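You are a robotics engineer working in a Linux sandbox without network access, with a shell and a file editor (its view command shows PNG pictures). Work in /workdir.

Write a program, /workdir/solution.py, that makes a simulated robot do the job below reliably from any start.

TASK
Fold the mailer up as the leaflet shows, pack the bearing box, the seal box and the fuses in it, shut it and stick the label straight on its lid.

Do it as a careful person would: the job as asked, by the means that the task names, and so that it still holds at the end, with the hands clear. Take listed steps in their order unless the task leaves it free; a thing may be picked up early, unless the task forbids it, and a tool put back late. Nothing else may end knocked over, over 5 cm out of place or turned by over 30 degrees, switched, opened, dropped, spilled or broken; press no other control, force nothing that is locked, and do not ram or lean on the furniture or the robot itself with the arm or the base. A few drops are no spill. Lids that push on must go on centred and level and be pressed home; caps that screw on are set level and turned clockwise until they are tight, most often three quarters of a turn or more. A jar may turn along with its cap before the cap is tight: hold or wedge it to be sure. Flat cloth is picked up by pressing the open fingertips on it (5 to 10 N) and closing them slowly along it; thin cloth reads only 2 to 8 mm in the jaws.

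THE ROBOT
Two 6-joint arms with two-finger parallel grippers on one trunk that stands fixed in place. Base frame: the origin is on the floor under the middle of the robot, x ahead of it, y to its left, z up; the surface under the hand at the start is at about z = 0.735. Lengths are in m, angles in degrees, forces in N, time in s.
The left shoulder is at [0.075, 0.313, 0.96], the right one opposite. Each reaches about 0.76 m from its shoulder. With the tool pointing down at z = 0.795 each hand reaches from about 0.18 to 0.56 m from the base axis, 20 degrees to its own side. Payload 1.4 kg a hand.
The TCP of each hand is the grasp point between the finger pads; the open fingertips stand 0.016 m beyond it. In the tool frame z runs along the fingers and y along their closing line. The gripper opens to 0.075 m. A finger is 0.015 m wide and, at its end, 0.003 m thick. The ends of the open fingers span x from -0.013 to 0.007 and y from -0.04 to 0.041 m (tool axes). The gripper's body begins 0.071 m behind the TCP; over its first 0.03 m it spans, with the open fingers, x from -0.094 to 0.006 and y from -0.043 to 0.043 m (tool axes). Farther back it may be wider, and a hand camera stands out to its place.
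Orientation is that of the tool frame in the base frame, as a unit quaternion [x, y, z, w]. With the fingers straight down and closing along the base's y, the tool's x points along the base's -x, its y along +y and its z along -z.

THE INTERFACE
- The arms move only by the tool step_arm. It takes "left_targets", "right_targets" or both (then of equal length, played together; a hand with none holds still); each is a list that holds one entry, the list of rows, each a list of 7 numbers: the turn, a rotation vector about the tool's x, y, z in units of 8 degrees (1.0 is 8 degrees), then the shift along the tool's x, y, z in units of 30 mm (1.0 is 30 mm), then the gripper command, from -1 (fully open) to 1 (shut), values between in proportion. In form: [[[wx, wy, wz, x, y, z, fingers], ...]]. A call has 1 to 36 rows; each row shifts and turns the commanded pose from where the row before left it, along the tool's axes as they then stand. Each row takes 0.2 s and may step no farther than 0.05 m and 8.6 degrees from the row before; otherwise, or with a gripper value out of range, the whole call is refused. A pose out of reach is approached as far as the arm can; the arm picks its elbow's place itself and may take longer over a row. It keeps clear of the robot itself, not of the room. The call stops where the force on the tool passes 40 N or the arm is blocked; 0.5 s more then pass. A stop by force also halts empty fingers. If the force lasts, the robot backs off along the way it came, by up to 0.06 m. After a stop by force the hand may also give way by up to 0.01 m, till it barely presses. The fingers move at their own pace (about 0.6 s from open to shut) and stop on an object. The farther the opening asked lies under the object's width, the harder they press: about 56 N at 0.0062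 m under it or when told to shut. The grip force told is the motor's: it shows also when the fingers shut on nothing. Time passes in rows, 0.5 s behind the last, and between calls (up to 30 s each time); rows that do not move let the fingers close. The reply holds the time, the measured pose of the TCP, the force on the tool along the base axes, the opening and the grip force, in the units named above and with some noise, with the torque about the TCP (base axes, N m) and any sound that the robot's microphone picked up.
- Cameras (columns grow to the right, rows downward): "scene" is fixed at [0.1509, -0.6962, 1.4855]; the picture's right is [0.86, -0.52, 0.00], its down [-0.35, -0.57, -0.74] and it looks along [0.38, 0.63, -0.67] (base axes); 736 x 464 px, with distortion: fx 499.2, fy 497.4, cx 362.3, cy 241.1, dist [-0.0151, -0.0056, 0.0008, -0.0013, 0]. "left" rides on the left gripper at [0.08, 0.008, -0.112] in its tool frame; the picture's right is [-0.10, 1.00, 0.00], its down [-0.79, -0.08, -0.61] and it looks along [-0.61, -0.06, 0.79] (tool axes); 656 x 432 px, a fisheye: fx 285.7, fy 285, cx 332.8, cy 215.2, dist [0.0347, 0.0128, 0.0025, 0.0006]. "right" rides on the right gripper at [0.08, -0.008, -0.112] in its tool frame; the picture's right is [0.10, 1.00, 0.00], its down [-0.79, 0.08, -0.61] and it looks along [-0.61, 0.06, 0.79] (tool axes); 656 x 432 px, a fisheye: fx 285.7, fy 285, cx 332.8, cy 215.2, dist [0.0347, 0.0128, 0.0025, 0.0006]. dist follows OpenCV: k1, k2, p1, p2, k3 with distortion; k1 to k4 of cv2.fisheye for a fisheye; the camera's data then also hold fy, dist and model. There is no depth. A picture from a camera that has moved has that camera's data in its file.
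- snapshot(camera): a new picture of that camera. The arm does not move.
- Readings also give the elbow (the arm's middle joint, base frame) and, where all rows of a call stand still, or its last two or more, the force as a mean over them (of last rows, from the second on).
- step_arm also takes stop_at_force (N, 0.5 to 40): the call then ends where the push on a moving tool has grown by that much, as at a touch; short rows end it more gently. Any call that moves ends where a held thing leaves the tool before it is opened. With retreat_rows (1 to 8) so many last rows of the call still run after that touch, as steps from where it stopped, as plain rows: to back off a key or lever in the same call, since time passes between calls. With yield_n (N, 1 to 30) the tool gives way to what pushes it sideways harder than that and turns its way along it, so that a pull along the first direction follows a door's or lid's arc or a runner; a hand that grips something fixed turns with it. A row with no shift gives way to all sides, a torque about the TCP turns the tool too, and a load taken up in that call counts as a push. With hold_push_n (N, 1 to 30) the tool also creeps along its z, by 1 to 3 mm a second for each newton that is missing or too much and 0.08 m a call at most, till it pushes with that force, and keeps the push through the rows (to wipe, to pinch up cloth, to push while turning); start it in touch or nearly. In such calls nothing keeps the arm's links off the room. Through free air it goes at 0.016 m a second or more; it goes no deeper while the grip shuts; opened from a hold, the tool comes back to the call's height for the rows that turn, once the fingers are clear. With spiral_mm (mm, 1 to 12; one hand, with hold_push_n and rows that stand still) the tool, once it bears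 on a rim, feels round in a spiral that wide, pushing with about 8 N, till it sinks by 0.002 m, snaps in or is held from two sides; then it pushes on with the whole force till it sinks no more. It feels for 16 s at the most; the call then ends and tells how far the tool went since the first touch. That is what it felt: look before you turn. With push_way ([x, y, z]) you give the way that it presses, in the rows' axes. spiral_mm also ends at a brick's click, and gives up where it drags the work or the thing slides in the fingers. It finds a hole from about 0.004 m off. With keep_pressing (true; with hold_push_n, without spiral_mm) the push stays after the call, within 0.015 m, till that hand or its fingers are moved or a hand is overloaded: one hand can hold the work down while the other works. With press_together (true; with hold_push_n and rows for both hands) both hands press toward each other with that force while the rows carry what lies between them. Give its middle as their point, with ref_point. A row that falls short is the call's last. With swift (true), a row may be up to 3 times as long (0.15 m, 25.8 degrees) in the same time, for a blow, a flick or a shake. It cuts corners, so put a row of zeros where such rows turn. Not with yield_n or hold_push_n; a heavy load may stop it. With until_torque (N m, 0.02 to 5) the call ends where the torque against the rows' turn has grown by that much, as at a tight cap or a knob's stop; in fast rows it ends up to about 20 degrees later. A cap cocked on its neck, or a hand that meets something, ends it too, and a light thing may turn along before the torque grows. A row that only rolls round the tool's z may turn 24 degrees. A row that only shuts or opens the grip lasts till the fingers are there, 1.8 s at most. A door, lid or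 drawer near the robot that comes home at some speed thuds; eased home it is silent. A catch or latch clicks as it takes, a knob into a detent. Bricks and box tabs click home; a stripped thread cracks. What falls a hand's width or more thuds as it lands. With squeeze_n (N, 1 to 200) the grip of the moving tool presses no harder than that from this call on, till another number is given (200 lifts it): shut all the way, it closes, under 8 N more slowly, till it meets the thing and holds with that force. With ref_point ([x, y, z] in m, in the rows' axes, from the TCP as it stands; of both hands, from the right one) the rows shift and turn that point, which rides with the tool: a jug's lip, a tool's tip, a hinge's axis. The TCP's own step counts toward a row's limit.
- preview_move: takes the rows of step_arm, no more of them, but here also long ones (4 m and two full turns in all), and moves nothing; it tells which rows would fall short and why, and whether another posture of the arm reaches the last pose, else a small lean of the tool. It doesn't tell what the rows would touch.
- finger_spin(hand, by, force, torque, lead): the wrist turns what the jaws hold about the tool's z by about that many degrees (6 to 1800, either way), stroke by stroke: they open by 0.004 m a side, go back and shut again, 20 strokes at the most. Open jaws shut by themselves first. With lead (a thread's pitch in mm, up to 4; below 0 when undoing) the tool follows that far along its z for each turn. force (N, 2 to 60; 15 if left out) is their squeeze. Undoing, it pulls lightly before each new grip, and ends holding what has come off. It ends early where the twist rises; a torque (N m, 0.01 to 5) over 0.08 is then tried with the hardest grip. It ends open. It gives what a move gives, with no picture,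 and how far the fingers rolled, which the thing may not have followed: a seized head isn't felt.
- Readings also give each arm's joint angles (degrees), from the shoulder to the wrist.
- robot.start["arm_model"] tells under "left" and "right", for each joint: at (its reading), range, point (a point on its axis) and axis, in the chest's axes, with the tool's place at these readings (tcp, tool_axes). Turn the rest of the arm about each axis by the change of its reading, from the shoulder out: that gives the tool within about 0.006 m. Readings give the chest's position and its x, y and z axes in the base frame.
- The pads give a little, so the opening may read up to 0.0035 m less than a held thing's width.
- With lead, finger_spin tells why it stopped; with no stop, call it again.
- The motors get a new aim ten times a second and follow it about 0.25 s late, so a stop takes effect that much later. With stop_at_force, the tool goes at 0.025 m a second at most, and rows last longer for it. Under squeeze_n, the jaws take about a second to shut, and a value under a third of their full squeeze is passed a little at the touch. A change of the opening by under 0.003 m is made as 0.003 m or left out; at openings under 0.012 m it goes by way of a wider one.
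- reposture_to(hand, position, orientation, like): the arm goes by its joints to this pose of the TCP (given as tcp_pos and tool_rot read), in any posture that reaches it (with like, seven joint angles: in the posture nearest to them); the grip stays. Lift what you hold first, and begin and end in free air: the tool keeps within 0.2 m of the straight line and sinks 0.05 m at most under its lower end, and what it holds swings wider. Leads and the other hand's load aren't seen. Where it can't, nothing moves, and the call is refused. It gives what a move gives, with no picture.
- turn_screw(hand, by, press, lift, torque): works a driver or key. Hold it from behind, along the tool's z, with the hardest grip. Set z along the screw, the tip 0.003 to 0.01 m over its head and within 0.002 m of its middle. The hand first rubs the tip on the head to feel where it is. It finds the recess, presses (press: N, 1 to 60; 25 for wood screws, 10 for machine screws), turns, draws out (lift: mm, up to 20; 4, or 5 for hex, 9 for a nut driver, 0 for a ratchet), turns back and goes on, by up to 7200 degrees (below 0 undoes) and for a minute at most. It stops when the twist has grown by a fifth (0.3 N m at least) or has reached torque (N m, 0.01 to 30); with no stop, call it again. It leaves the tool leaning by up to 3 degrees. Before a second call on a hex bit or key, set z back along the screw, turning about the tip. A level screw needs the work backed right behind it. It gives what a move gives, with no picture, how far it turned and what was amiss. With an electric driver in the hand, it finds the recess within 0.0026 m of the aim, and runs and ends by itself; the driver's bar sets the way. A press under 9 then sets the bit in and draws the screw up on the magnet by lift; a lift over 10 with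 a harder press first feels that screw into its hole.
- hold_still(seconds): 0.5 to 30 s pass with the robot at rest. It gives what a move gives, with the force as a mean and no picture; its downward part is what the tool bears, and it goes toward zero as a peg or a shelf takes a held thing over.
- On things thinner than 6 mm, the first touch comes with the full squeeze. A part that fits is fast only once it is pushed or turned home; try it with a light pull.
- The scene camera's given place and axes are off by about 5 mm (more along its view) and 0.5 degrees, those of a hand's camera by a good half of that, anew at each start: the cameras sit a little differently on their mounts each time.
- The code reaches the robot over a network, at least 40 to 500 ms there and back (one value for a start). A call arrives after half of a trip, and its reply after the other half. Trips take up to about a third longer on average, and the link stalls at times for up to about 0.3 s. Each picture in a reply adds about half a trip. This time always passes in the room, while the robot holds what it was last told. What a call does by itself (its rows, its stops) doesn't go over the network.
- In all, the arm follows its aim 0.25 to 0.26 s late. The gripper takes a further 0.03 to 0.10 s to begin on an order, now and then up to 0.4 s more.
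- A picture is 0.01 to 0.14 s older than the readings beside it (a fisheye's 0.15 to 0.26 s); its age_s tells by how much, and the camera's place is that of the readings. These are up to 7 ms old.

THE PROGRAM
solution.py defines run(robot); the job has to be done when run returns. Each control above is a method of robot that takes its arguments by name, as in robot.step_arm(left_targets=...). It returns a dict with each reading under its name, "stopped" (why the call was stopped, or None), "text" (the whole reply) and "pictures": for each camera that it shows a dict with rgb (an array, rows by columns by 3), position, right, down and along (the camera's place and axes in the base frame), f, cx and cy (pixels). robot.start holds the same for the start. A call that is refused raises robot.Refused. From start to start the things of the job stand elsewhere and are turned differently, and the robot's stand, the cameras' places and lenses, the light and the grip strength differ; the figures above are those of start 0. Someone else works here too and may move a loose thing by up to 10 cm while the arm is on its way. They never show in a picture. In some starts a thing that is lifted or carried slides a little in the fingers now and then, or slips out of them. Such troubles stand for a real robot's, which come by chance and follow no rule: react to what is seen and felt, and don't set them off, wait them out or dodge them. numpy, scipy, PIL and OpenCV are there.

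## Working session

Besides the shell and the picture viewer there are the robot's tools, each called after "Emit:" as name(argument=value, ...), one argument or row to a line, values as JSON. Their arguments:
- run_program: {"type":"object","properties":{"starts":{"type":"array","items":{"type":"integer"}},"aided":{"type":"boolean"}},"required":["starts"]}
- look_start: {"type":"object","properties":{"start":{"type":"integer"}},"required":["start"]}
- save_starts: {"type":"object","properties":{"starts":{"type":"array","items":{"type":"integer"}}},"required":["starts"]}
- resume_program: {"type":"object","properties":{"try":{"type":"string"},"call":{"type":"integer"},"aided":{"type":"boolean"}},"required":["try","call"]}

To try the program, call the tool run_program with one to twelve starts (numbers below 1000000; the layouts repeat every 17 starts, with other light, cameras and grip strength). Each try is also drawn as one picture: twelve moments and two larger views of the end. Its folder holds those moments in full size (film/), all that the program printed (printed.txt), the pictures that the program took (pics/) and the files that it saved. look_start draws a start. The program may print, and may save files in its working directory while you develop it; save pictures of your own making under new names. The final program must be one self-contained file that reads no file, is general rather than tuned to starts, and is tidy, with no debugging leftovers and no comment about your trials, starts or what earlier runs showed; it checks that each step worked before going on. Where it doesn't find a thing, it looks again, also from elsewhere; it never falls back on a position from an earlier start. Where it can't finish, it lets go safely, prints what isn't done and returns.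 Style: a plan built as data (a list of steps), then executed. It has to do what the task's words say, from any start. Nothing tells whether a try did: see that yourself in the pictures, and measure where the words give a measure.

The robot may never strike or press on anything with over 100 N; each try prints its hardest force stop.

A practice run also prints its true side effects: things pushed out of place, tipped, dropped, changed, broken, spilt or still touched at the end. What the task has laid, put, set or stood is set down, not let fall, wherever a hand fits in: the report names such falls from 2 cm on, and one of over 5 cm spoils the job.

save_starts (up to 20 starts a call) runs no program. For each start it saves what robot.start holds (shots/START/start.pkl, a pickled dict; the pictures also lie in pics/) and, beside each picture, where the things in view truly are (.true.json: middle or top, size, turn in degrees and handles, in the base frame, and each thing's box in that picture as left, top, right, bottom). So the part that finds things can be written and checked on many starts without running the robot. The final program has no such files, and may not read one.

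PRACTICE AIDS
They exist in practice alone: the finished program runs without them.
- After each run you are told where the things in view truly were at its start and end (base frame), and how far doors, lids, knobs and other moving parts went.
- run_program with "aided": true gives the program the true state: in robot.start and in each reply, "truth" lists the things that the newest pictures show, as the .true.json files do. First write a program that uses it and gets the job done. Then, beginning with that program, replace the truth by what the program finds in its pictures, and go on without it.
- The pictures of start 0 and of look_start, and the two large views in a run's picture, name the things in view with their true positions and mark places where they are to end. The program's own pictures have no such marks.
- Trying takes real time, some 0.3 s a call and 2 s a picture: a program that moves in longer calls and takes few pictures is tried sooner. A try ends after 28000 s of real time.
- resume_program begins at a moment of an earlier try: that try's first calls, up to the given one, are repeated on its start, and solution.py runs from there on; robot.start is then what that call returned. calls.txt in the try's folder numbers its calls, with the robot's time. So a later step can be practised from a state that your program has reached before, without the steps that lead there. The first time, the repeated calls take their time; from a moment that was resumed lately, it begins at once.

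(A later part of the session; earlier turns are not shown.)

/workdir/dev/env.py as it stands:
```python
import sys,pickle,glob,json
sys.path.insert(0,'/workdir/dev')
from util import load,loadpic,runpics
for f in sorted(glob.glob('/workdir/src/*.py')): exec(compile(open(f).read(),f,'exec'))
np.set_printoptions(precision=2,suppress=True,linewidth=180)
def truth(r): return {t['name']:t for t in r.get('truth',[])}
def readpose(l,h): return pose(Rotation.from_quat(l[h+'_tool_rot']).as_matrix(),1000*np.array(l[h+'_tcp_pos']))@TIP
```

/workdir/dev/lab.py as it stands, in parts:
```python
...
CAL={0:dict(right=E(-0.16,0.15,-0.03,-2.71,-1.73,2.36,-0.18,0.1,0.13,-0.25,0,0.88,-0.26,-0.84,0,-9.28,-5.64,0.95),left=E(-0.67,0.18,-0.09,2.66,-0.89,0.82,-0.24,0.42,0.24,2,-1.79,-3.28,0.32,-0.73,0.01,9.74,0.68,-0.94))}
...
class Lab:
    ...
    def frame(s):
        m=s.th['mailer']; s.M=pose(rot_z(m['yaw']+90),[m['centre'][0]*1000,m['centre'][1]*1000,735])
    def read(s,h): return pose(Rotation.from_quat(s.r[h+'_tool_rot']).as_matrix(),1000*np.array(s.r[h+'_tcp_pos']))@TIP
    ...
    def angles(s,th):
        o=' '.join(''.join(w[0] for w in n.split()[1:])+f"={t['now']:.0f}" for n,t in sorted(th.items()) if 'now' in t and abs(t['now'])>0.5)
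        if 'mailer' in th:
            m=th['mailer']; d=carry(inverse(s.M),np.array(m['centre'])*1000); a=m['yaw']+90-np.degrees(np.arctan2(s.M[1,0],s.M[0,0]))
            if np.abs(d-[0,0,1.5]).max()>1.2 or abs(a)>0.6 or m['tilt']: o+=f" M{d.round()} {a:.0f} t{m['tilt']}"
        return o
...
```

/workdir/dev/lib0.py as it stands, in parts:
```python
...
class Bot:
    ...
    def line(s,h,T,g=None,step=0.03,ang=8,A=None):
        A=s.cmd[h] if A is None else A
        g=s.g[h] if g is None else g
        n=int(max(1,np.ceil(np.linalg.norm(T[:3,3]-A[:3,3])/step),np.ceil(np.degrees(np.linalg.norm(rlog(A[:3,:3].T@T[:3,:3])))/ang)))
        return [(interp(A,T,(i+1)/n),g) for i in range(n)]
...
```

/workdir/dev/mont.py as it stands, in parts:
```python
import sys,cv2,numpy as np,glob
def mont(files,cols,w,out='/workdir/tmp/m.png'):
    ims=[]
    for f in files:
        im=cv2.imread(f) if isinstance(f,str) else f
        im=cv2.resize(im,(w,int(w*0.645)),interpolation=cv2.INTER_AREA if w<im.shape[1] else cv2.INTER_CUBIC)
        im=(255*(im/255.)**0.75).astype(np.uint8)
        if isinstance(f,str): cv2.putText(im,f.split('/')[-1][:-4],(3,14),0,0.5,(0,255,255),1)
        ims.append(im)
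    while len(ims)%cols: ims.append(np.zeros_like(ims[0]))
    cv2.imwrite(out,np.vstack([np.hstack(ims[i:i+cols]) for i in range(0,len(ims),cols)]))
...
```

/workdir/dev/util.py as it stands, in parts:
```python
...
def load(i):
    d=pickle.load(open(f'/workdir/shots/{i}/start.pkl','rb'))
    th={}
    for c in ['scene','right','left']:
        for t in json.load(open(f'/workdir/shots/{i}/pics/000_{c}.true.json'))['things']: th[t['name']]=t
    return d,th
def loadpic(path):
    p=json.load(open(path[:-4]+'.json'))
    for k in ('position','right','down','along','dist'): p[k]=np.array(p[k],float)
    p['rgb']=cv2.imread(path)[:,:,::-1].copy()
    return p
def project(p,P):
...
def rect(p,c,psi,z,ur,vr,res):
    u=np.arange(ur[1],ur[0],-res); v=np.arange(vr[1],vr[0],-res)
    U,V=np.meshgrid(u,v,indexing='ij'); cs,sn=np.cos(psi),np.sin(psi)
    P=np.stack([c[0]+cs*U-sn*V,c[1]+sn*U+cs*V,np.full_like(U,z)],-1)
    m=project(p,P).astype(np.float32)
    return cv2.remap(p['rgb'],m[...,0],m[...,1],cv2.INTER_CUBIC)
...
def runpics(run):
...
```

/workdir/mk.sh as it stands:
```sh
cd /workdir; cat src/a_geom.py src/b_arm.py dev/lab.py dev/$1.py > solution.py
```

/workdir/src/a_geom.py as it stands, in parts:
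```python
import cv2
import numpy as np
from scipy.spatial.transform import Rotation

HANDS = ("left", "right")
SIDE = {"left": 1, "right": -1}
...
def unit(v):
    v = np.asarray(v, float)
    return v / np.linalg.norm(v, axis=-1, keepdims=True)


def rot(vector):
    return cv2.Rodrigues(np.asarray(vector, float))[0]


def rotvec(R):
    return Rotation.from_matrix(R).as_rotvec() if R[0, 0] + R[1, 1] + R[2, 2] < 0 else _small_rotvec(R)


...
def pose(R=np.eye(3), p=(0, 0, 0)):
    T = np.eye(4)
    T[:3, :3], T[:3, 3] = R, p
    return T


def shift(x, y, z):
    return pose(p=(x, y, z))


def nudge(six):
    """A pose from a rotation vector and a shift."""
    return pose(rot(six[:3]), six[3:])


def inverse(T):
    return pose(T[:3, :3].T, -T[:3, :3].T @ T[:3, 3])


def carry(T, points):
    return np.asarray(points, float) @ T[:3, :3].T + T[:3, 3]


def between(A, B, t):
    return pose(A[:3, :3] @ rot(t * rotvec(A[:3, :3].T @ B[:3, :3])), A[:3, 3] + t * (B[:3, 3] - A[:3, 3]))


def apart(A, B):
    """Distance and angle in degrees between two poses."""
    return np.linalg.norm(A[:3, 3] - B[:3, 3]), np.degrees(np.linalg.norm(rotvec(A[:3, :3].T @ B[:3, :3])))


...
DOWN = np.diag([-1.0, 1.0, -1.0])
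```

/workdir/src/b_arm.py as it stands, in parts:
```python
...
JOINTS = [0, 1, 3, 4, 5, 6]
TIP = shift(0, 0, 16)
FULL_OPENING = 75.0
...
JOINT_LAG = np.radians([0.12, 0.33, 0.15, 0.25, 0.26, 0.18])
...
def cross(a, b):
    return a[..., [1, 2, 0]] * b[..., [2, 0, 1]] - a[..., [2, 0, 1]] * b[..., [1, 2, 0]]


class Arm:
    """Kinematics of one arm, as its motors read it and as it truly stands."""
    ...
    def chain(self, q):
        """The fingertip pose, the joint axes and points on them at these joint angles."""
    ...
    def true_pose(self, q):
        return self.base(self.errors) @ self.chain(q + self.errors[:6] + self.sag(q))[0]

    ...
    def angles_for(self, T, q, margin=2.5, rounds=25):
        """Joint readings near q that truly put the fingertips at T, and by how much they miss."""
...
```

```bash
cd /workdir; cat > dev/top.py <<'E'
import sys; sys.path.insert(0,'dev')
from util import *
ims=[]
for i in range(17):
    p=loadpic(f'shots/{i}/pics/000_scene.png')
    im=rect(p,(0,0),0,0.735,(0.0,1.0),(-0.7,0.6),0.003)[:,:,::-1].copy()
    f=lambda x,y:(int((0.6-y)/0.003),int((1-x)/0.003))
    for x in np.arange(0.1,1,0.1): cv2.line(im,f(x,0.6),f(x,-0.7),(255,255,255) if abs(x-.5)<.01 else (120,120,120),1)
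    cv2.line(im,f(0,0),f(1,0),(255,255,255),1)
    cv2.putText(im,str(i),(5,20),0,0.7,(0,255,255),2)
    ims.append(im)
while len(ims)%4: ims.append(ims[0]*0)
cv2.imwrite('tmp/m.png',np.vstack([np.hstack(ims[i:i+4]) for i in range(0,len(ims),4)]))
E
python3 dev/top.py
```

```text
(no output)
```

View /workdir/tmp/m.png

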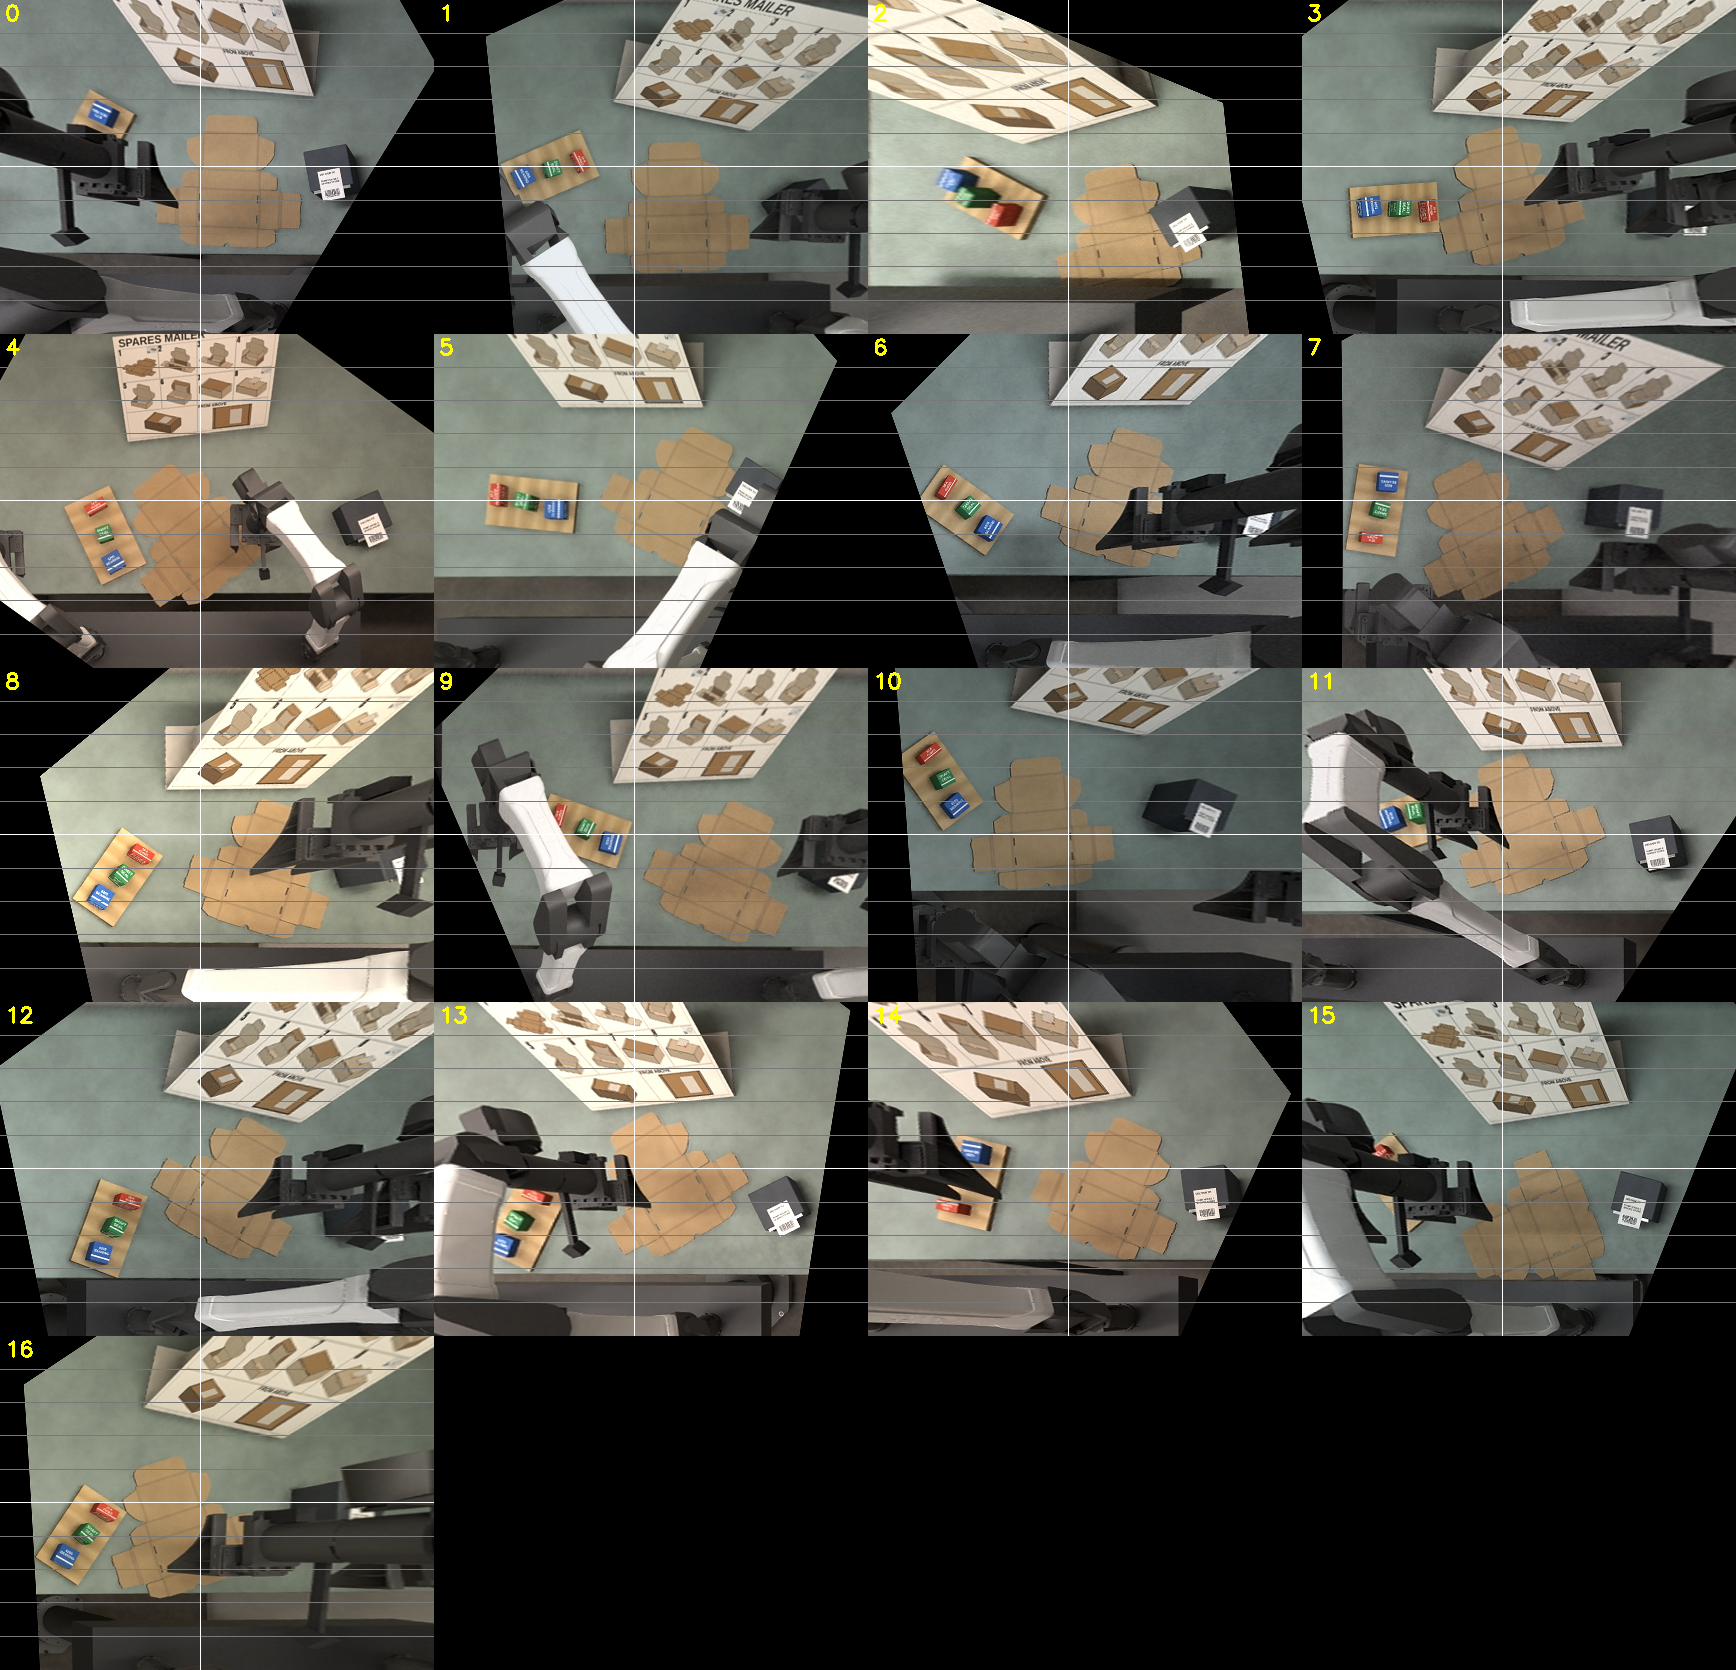

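```bash
cd /workdir
cat > src/c_mailer.py <<'E'

# ---------------------------------------------------------------- the mailer
# Its frame lies on the table under the middle of the base: u runs to the lid, v to the left.

CARD = 3.0
Panel = namedtuple("Panel", "parent hinge outward corners")


def both_sides(half):
    return half + [(u, -v) for u, v in reversed(half)]


def cut_blank():
    panels = {
        "base": Panel(None, (0, 0), (1, 0), both_sides([(56.5, 93.3), (-56.5, 93.3)])),
        "front wall": Panel("base", (-56.5, 0), (-1, 0), both_sides([(-56.5, 89.85), (-114.7, 89.85)])),
        "back wall": Panel("base", (56.5, 0), (1, 0), both_sides([(114.4, 89.85), (56.5, 89.85)])),
        "lid": Panel("back wall", (114.4, 0), (1, 0), both_sides([(224.2, 82.1), (114.4, 82.1)])),
        "tuck flap": Panel("lid", (224.2, 0), (1, 0), both_sides(
            [(277.5, 56), (274.5, 67), (266.5, 74.7), (255.5, 77.6), (224.2, 77.6)])),
    }
    ear = [(113, 89.85), (111.5, 116.7), (98.2, 142.6), (64, 142.6), (60, 139), (60, 89.85)]
    wing = [(218.4, 82.1), (203.2, 131.6), (164.5, 131.6), (141.3, 117.2), (129.2, 106.3), (121.1, 95.3), (117, 82.1)]
    for side, sign in SIDE.items():
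        for name, parent, corners in (
                ("front ear", "front wall", [(-u, v) for u, v in reversed(ear)]),
                ("back ear", "back wall", ear),
                ("lid wing", "lid", wing),
                ("outer wall", "base", [(58, 93.3), (58, 151.35), (-58, 151.35), (-58, 93.3)]),
                ("wall top", side + " outer wall", [(54.5, 151.35), (54.5, 158.1), (-54.5, 158.1), (-54.5, 151.35)]),
                ("inner wall", side + " wall top", [(54.3, 158.1), (51, 215.2), (-51, 215.2), (-54.3, 158.1)])):
            mirrored = [(u, sign * v) for u, v in corners][::sign]
            panels[f"{side} {name}"] = Panel(parent, (0, mirrored[0][1]), (0, sign), mirrored)
    return panels


PANELS = cut_blank()
CREASES = [name for name in PANELS if name != "base"]


def crease_line(name):
    """A point of a crease and the axis round which it folds up, in the flat blank."""
    panel = PANELS[name]
    return np.array([*panel.hinge, CARD / 2]), np.array([panel.outward[1], -panel.outward[0], 0.0])


class Mailer:
    """Where the mailer stands and how far each crease is folded, in degrees."""

    def __init__(self, frame, folds=None):
        self.frame = frame
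        self.folds = {**dict.fromkeys(CREASES, 0.0), **(folds or {})}

    def folded(self, folds):
        return Mailer(self.frame, {**self.folds, **folds})

    @cached_property
    def panels(self):
        """For each panel, the pose that takes its points from the flat blank to the room."""
        poses = {"base": self.frame}
        for name in CREASES:
            point, axis = crease_line(name)
            R = rot(axis * np.radians(self.folds[name]))
            poses[name] = poses[PANELS[name].parent] @ pose(R, point - R @ point)
        return poses

    def solids(self):
        return {name: Solid(T, PANELS[name].corners, CARD) for name, T in self.panels.items()}

E
cat > src/d_room.py <<'E'

# ---------------------------------------------------------------- keeping clear of things

Solid = namedtuple("Solid", "pose corners height")


def block(T, length, width, height):
    """A box that stands on the origin of T."""
    return Solid(T, both_sides([(length / 2, width / 2), (-length / 2, width / 2)]), height)


def finger_balls():
    balls = []
    for back, flare, radius in ((2, 5, 1.5), (8, 11, 2.2), (15, 18, 3), (23, 26, 4), (32, 36, 5.3),
                                (42, 50, 7), (53, 80, 9), (66, 104, 11)):
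        for x in np.linspace(6 - radius, radius - flare, int(np.ceil((6 + flare) / (5 + 1.5 * radius)))):
            balls.append((x, radius, -back, radius))
    return np.array(balls)


FINGER_BALLS = finger_balls()
PALM_BALLS = np.array(
    [(x, y, -89, 11) for x in np.linspace(-88, -4, 5) for y in np.linspace(-34, 34, 4)]
    + [(-44, 0, -back, 31) for back in (118, 140, 165)]
    + [(x, 0, -135, 12) for x in (0, 20, 40, 60)] + [(88, 0, -137, 24)])


def hand_balls(T, opening):
    """Balls (centre, radius) that fill a hand whose fingertips are at T."""
    finger = FINGER_BALLS + [0, opening / 2, 0, 0]
    balls = np.vstack([finger, finger * [1, -1, 1, 1], PALM_BALLS])
    return np.column_stack([carry(T, balls[:, :3]), balls[:, 3]])


def arm_balls(arm, q, opening):
    T, _, joints = arm.chain(q + arm.errors[:6])
    base = arm.base(arm.errors)
    joints = carry(base, joints)
    links = [(*(joints[i] + t * (joints[i + 1] - joints[i])), radius)
             for i, count, radius in ((1, 5, 48), (2, 6, 42), (3, 2, 46), (4, 1, 46))
             for t in np.arange(count) / count]
    return np.vstack([hand_balls(base @ T, opening), links[1:]])


def ball_gap(a, b):
    return (cdist(a[:, :3], b[:, :3]) - a[:, 3:] - b[:, 3]).min()


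class Obstacles:
    def __init__(self, solids):
        self.names = list(solids)
        self.planes = np.zeros((len(solids), 12, 4))
        for planes, (T, corners, height) in zip(self.planes, solids.values()):
            corners = np.array(corners, float)
            normals = unit((np.roll(corners, -1, 0) - corners)[:, ::-1] * [1, -1])
            sides = np.column_stack([normals, np.zeros(len(corners)), -(normals * corners).sum(1)])
            planes[:] = np.vstack([[0, 0, -1, 0], [0, 0, 1, -height], np.resize(sides, (10, 4))]) @ inverse(T)

    def gaps(self, balls):
        """How far the balls stay from each solid."""
        beyond = self.planes[..., :3] @ balls[:, :3].T + self.planes[..., 3:]
        over, beside = beyond[:, :2].max(1), beyond[:, 2:].max(1)
        distance = np.hypot(over.clip(0), beside.clip(0)) + np.maximum(over, beside).clip(None, 0)
        return (distance - balls[:, 3]).min(1)

E
python3 - <<'E'
s=open('src/a_geom.py').read()
s=s.replace("import cv2\nimport numpy as np\n","from collections import namedtuple\nfrom functools import cached_property\n\nimport cv2\nimport numpy as np\nfrom scipy.spatial.distance import cdist\n")
open('src/a_geom.py','w').write(s)
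E
cat > dev/ov.py <<'E'
exec(open('/workdir/dev/env.py').read())
from util import project
exec(open('/workdir/dev/lab.py').read().split('KP=')[0])
ims=[]
for run,idx in (('009_start0',None),):
    for cam,f,l,prev,sn in runpics(run)[:3]:
        p=loadpic(f); im=cv2.resize(p['rgb'][:,:,::-1],None,fx=1.5,fy=1.5,interpolation=cv2.INTER_CUBIC); im=(255*(im/255.)**0.55).astype(np.uint8); raw=im.copy()
        d,_=load(0)
        for h in HANDS:
            if h==cam: continue
            a=Arm(d,h); a.errors=CAL[0][h]; B=arm_balls(a,np.radians(l[h+'_joint angles'])[JOINTS],l[h+'_grip_width']*1000)
            if cam!='scene':
                b=Arm(d,cam); b.errors=CAL[0][cam]; q=np.radians(l[cam+'_joint angles'])[JOINTS]; B[:,:3]=carry(readpose(l,cam)@inverse(b.true_pose(q)),B[:,:3])
            xy=project(p,B[:,:3]/1000)*1.5; r=1.5*p['f']*B[:,3]/np.linalg.norm(B[:,:3]-1000*p['position'],axis=1)
            for c,rr in zip(xy,r): cv2.circle(im,(int(c[0]),int(c[1])),int(rr),(0,255,255),1)
        if cam!='right': ims.append(np.hstack([raw[:648,:984],im[:648,:984]]))
cv2.imwrite('/workdir/tmp/m.png',np.vstack(ims))
E
python3 dev/ov.py
```

```text
(no output)
```

View /workdir/tmp/m.png

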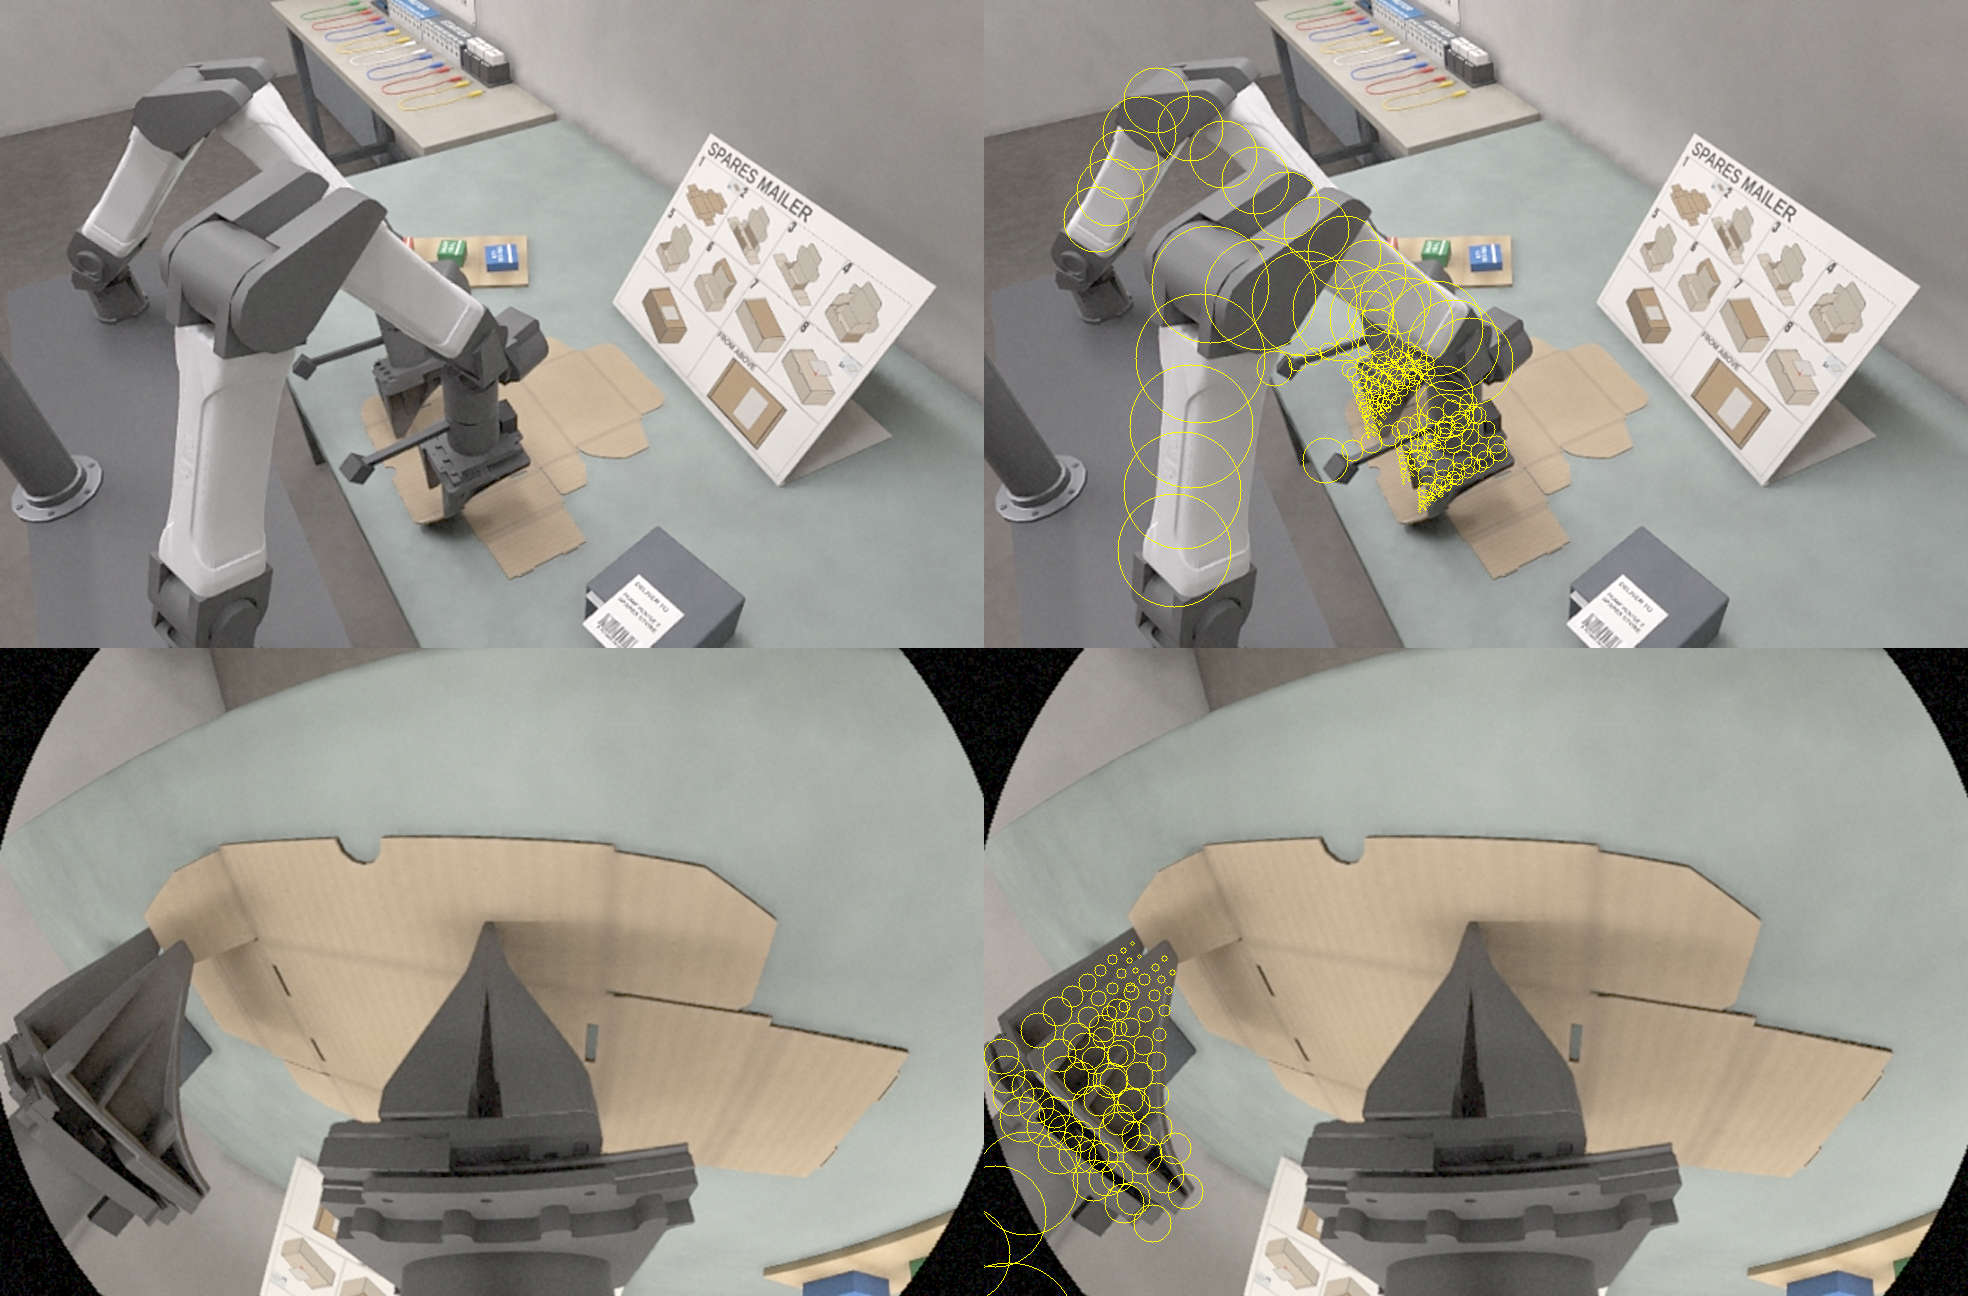

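```bash
cd /workdir; python3 - <<'E'
s=open('src/d_room.py').read()
s=s.replace("[(x, 0, -135, 12) for x in (0, 20, 40, 60)] + [(88, 0, -137, 24)]","[(x, 0, -131, 11) for x in (0, 20, 40, 60)] + [(85, 0, -133, 22)]")
old=s[s.index("def arm_balls"):s.index("def ball_gap")]
new='''def arm_balls(arm, q, opening):
    T, joint_axes, (_, shoulder, elbow, wrist, knuckle, _) = arm.chain(q + arm.errors[:6])
    forearm = elbow + rot(joint_axes[2] * np.radians(-35)) @ unit(wrist - elbow) * 80
    links = np.array([(*(shoulder + t * (elbow - shoulder)), 48) for t in (0.25, 0.5, 0.75, 1)]
                     + [(*(forearm + t * (wrist - forearm)), 40) for t in (0, 0.25, 0.5, 0.75, 1)]
                     + [(*knuckle, 40), (*(knuckle - 35 * joint_axes[4]), 38), (*carry(T, [-44, 0, -195]), 36)])
    base = arm.base(arm.errors)
    links[:, :3] = carry(base, links[:, :3])
    return np.vstack([hand_balls(base @ T, opening), links])


'''
s=s.replace(old,new)
open('src/d_room.py','w').write(s)
E
cat > src/e_motion.py <<'E'

# ---------------------------------------------------------------- moving the hands

JOINT_STIFFNESS = 1000 * np.array([80, 80, 80, 10.5, 10, 10])
NO_FORCE = np.zeros(3)


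class Trouble(Exception):
    """A step did not go as it should."""


class Aim(namedtuple("Aim", "pose opening force pad", defaults=(NO_FORCE, 0))):
    """Where a hand is to be and how it is to push. The pad that pushes lies on side -1 or 1 of the tool's y."""

    @property
    def point(self):
        return carry(self.pose, [0, self.pad * self.opening / 2, 0])

    def moved(self, by):
        return self._replace(pose=shift(*by) @ self.pose)

    def toward(self, goal, t):
        return Aim(between(self.pose, goal.pose, t), *(a + t * (b - a) for a, b in zip(self[1:], goal[1:])))


def aim_in(frame, R, point, opening, force=NO_FORCE, pad=0):
    return Aim(frame @ pose(R, point) @ shift(0, -pad * opening / 2, 0), opening, frame[:3, :3] @ force, pad)


class Hands:
    """Moves the fingertips to true places. The joints are soft, so a push is made by aiming beyond the place."""

    def __init__(self, robot):
        self.robot = robot
        self.reply = robot.start
        self.arms = {hand: Arm(robot.start, hand) for hand in HANDS}
        self.command, self.angles, self.aims = {}, {}, {}
        self.heading = {hand: np.zeros(6) for hand in HANDS}
        for hand in HANDS:
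            self.take_readings(hand)

    def read_pose(self, hand):
        R = Rotation.from_quat(self.reply[hand + "_tool_rot"]).as_matrix()
        return pose(R, 1000 * np.array(self.reply[hand + "_tcp_pos"])) @ TIP

    def read_angles(self, hand):
        return self.arms[hand].read_angles(self.read_pose(hand), np.radians(self.reply[hand + "_joint angles"])[JOINTS])

    def opening(self, hand):
        return 1000 * self.reply[hand + "_grip_width"]

    def take_readings(self, hand):
        self.command[hand], self.angles[hand] = self.read_pose(hand), self.read_angles(hand)
        opening = self.aims[hand].opening if hand in self.aims else self.opening(hand)
        self.aims[hand] = Aim(self.arms[hand].true_pose(self.angles[hand]), opening)

    def state(self, hand):
        """Where the hand truly is and how it pushes."""
        arm, q, aim = self.arms[hand], self.read_angles(hand), self.aims[hand]
        torque = JOINT_STIFFNESS * (arm.read_angles(self.command[hand], q) - q - JOINT_LAG * self.heading[hand])
        weight = 1 / (JOINT_STIFFNESS * JOINT_LAG)
        force = np.linalg.lstsq(self.levers(hand, q, aim) * weight[:, None], torque * weight, rcond=None)[0]
        return Aim(arm.true_pose(q), self.opening(hand), force, aim.pad)

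    def levers(self, hand, q, aim):
        T, joint_axes, points = self.arms[hand].chain(q)
        return cross(joint_axes, aim._replace(pose=T).point - points)

    def row(self, hand, q, aim):
        self.heading[hand] = np.clip(self.heading[hand] + (q - self.angles[hand]) / np.radians(0.1), -1, 1)
        lead = JOINT_LAG * self.heading[hand] + self.levers(hand, q, aim) @ aim.force / JOINT_STIFFNESS
        command = self.arms[hand].chain(q + lead)[0]
        step = TIP @ inverse(self.command[hand]) @ command @ inverse(TIP)
        turn, slide = np.degrees(rotvec(step[:3, :3])), step[:3, 3]
        share = 1 / max(1, np.linalg.norm(turn) / 8.4, np.linalg.norm(slide) / 48)
        self.command[hand] = self.command[hand] @ inverse(TIP) @ nudge(share * np.r_[np.radians(turn), slide]) @ TIP
        self.angles[hand], self.aims[hand] = q, aim
        return np.r_[share * turn / 8, share * slide / 30, np.clip(1 - 2 * aim.opening / FULL_OPENING, -1, 1)].tolist()

    def play(self, tracks, **options):
        """Runs lists of (joint angles, aim), one entry for each row."""
        for first in range(0, max(map(len, tracks.values())), 36):
            count = min(36, max(map(len, tracks.values())) - first)
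            rows = {hand + "_targets": [[self.row(hand, *track[min(first + i, len(track) - 1)]) for i in range(count)]]
                    for hand, track in tracks.items()}
            self.reply = self.robot.step_arm(**rows, **options)
            if self.reply["stopped"] or "out of reach" in self.reply["text"]:
                for hand in tracks:
                    self.take_readings(hand)
                raise Trouble(self.reply["stopped"] or "a place was out of reach")

    def move(self, pace=10, squeeze=None, **ways):
        """Leads each hand straight through its aims, by about pace mm a row; two hands keep in step."""
        ways = {hand: way if isinstance(way, list) else [way] for hand, way in ways.items()}
        tracks = {hand: [(self.angles[hand], self.aims[hand])] for hand in ways}
        for leg in range(max(map(len, ways.values()))):
            ends = {hand: (tracks[hand][-1][1], way[min(leg, len(way) - 1)]) for hand, way in ways.items()}
            count = int(np.ceil(max(max(*np.divide(apart(a.pose, b.pose), (pace, min(pace, 6))), 0.5,
                                        np.linalg.norm(a.force - b.force) / 4) for a, b in ends.values())))
            for hand, (begin, end) in ends.items():
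                for i in range(1, count + 1):
                    aim = begin.toward(end, i / count)
                    q, miss = self.arms[hand].angles_for(aim.pose, tracks[hand][-1][0])
                    if miss > 8:
                        raise Trouble(f"the {hand} hand cannot reach its aim")
                    tracks[hand].append((q, aim))
        self.play({hand: track[1:] for hand, track in tracks.items()}, **({"squeeze_n": squeeze} if squeeze else {}))

    def swing(self, **routes):
        """Leads each hand by its joints along a route: (list of joint angles, aim at its end)."""
        tracks = {}
        for hand, (postures, goal) in routes.items():
            arm, tracks[hand] = self.arms[hand], []
            for a, b in zip([self.angles[hand], *postures], postures):
                distance, angle = apart(arm.chain(a)[0], arm.chain(b)[0])
                count = int(np.ceil(max(distance / 36, angle / 7, np.degrees(np.abs(b - a).max()) / 7, 0.5)))
                shares = np.cumsum([0.5] + [1] * (count - 1) + [0.4, 0.1])
                tracks[hand] += [(a + (b - a) * share / shares[-1], goal) for share in shares]
        self.play(tracks)

    def grip(self, hand, opening, squeeze=None):
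        self.move(squeeze=squeeze, **{hand: [self.aims[hand]._replace(opening=opening)] * 3})

    def wait(self, seconds):
        self.reply = self.robot.hold_still(seconds=seconds)

E
cat > dev/t.py <<'E'
exec(open('/workdir/dev/env.py').read())
import time
d,_=load(0); a=Arm(d,'right'); q=a.at
print(arm_balls(a,q,0)[-12:], len(arm_balls(a,q,0)))
m=Mailer(shift(400,0,735),{'back wall':90}); o=Obstacles(m.solids())
t=time.time()
for i in range(100): B=arm_balls(a,q,0)
print(time.time()-t); t=time.time()
for i in range(100): g=o.gaps(B)
print(time.time()-t,dict(zip(o.names,g.round()))); t=time.time()
for i in range(100): ball_gap(B,B)
print(time.time()-t); t=time.time()
for i in range(100): a.angles_for(pose(DOWN,[400,0,750]),q)
print(time.time()-t)
for n,p in PANELS.items():
    c=np.array(p.corners); print(n, np.sum(c[:,0]*np.roll(c[:,1],-1)-c[:,1]*np.roll(c[:,0],-1))>0, p.hinge,end='; ')
E
python3 dev/t.py; grep -h "out of reach\|stopped\|commanded" runs/*/printed.txt | cut -c1-420 | sort | uniq | head
```

```text
[[  90.21 -281.06 1024.36   48.  ]
 [ 103.86 -272.36 1088.36   48.  ]
 [ 117.5  -263.65 1152.36   48.  ]
 [ 131.14 -254.95 1216.35   48.  ]
 [ 185.81 -222.02 1264.6    40.  ]
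 [ 226.3  -198.05 1254.84   40.  ]
 [ 266.79 -174.09 1245.08   40.  ]
 [ 307.28 -150.12 1235.32   40.  ]
 [ 347.77 -126.16 1225.56   40.  ]
 [ 382.92 -105.95 1152.1    40.  ]
 [ 413.01  -88.07 1152.58   38.  ]
 [ 348.77 -126.11 1164.25   36.  ]] 100
0.015361785888671875
0.006052494049072266 {'base': np.float64(233.0), 'front wall': np.float64(234.0), 'back wall': np.float64(226.0), 'lid': np.float64(132.0), 'tuck flap': np.float64(96.0), 'left front ear': np.float64(315.0), 'left back ear': np.float64(222.0), 'left lid wing': np.float64(160.0), 'left outer wall': np.float64(318.0), 'left wall top': np.float64(360.0), 'left inner wall': np.float64(365.0), 'right front ear': np.float64(231.0), 'right back ear': np.float64(228.0), 'right lid wing': np.float64(141.0), 'right outer wall': np.float64(233.0), 'right wall top': np.float64(234.0), 'right inner wall': np.float64(233.0)}
0.004630565643310547
0.11967277526855469
base True (0, 0); front wall True (-56.5, 0); back wall True (56.5, 0); lid True (114.4, 0); tuck flap True (224.2, 0); left front ear True (0, 89.85); left back ear True (0, 89.85); left lid wing True (0, 82.1); left outer wall True (0, 93.3); left wall top True (0, 151.35); left inner wall True (0, 158.1); right front ear True (0, -89.85); right back ear True (0, -89.85); right lid wing True (0, -82.1); right outer wall True (0, -93.3); right wall top True (0, -151.35); right inner wall True (0, -158.1);    >> left hand out of reach, approached as far as the arm can: row 7 (row 7: the arm would meet the other arm; short by 0.002 m and 3.0 degrees)
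   >> right hand out of reach, approached as far as the arm can: row 17 (row 17: the arm would meet the other arm; short by 0.004 m and 0.0 degrees)
   >> right hand out of reach, approached as far as the arm can: row 26 (row 26: the arm would meet the robot's body; short by 0.01 m and 0.0 degrees)
   >> right hand out of reach, approached as far as the arm can: row 7 (row 7: the arm would meet the other arm; short by 0.005 m and 3.0 degrees)
   >> stopped in row 2 (right hand): the force on the tool passed its limit at 42 N (the readings are from after the stop); the commanded pose is now the measured one
0.18781805038452148 {'stopped': None, 'text': "right hand would fall short: row 5, 6, 7, 8 (row 5: the arm would meet the robot's body; short by 0.016 m and 0.0 degrees; no clear posture reaches the last pose from here)", 'right hand would fall short': "row 5, 6, 7, 8 (row 5: the arm would meet the robot's body; short by 0.016 m and 0.0 degrees; no clear posture reaches the last pose from here)", 'truth': [{'name': '
STOP stopped in row 2 (right hand): the force on the tool passed its limit at 42 N (the readings are from after the stop); the commanded pose is now the measured one 0 2
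dict_keys(['stopped', 'text', 'time', 'left_tcp_pos', 'left_tool_rot', 'left_ft_force', 'left_ft_torque', 'left_grip_width', 'left_gripper_force', 'left_joint angles', 'left_elbow', 'right_tcp_pos', 'right_tool_rot', 'right_ft_force', 'right_ft_torque', 'right_grip_width', 'right_gripper_force', 'right_joint angles', 'right_elbow', "left joints allow a turn about the tool's z of", "right joints allow a turn about the
taken dict_keys(['stopped', 'text', 'taken', 'truth', 'pictures'])
```

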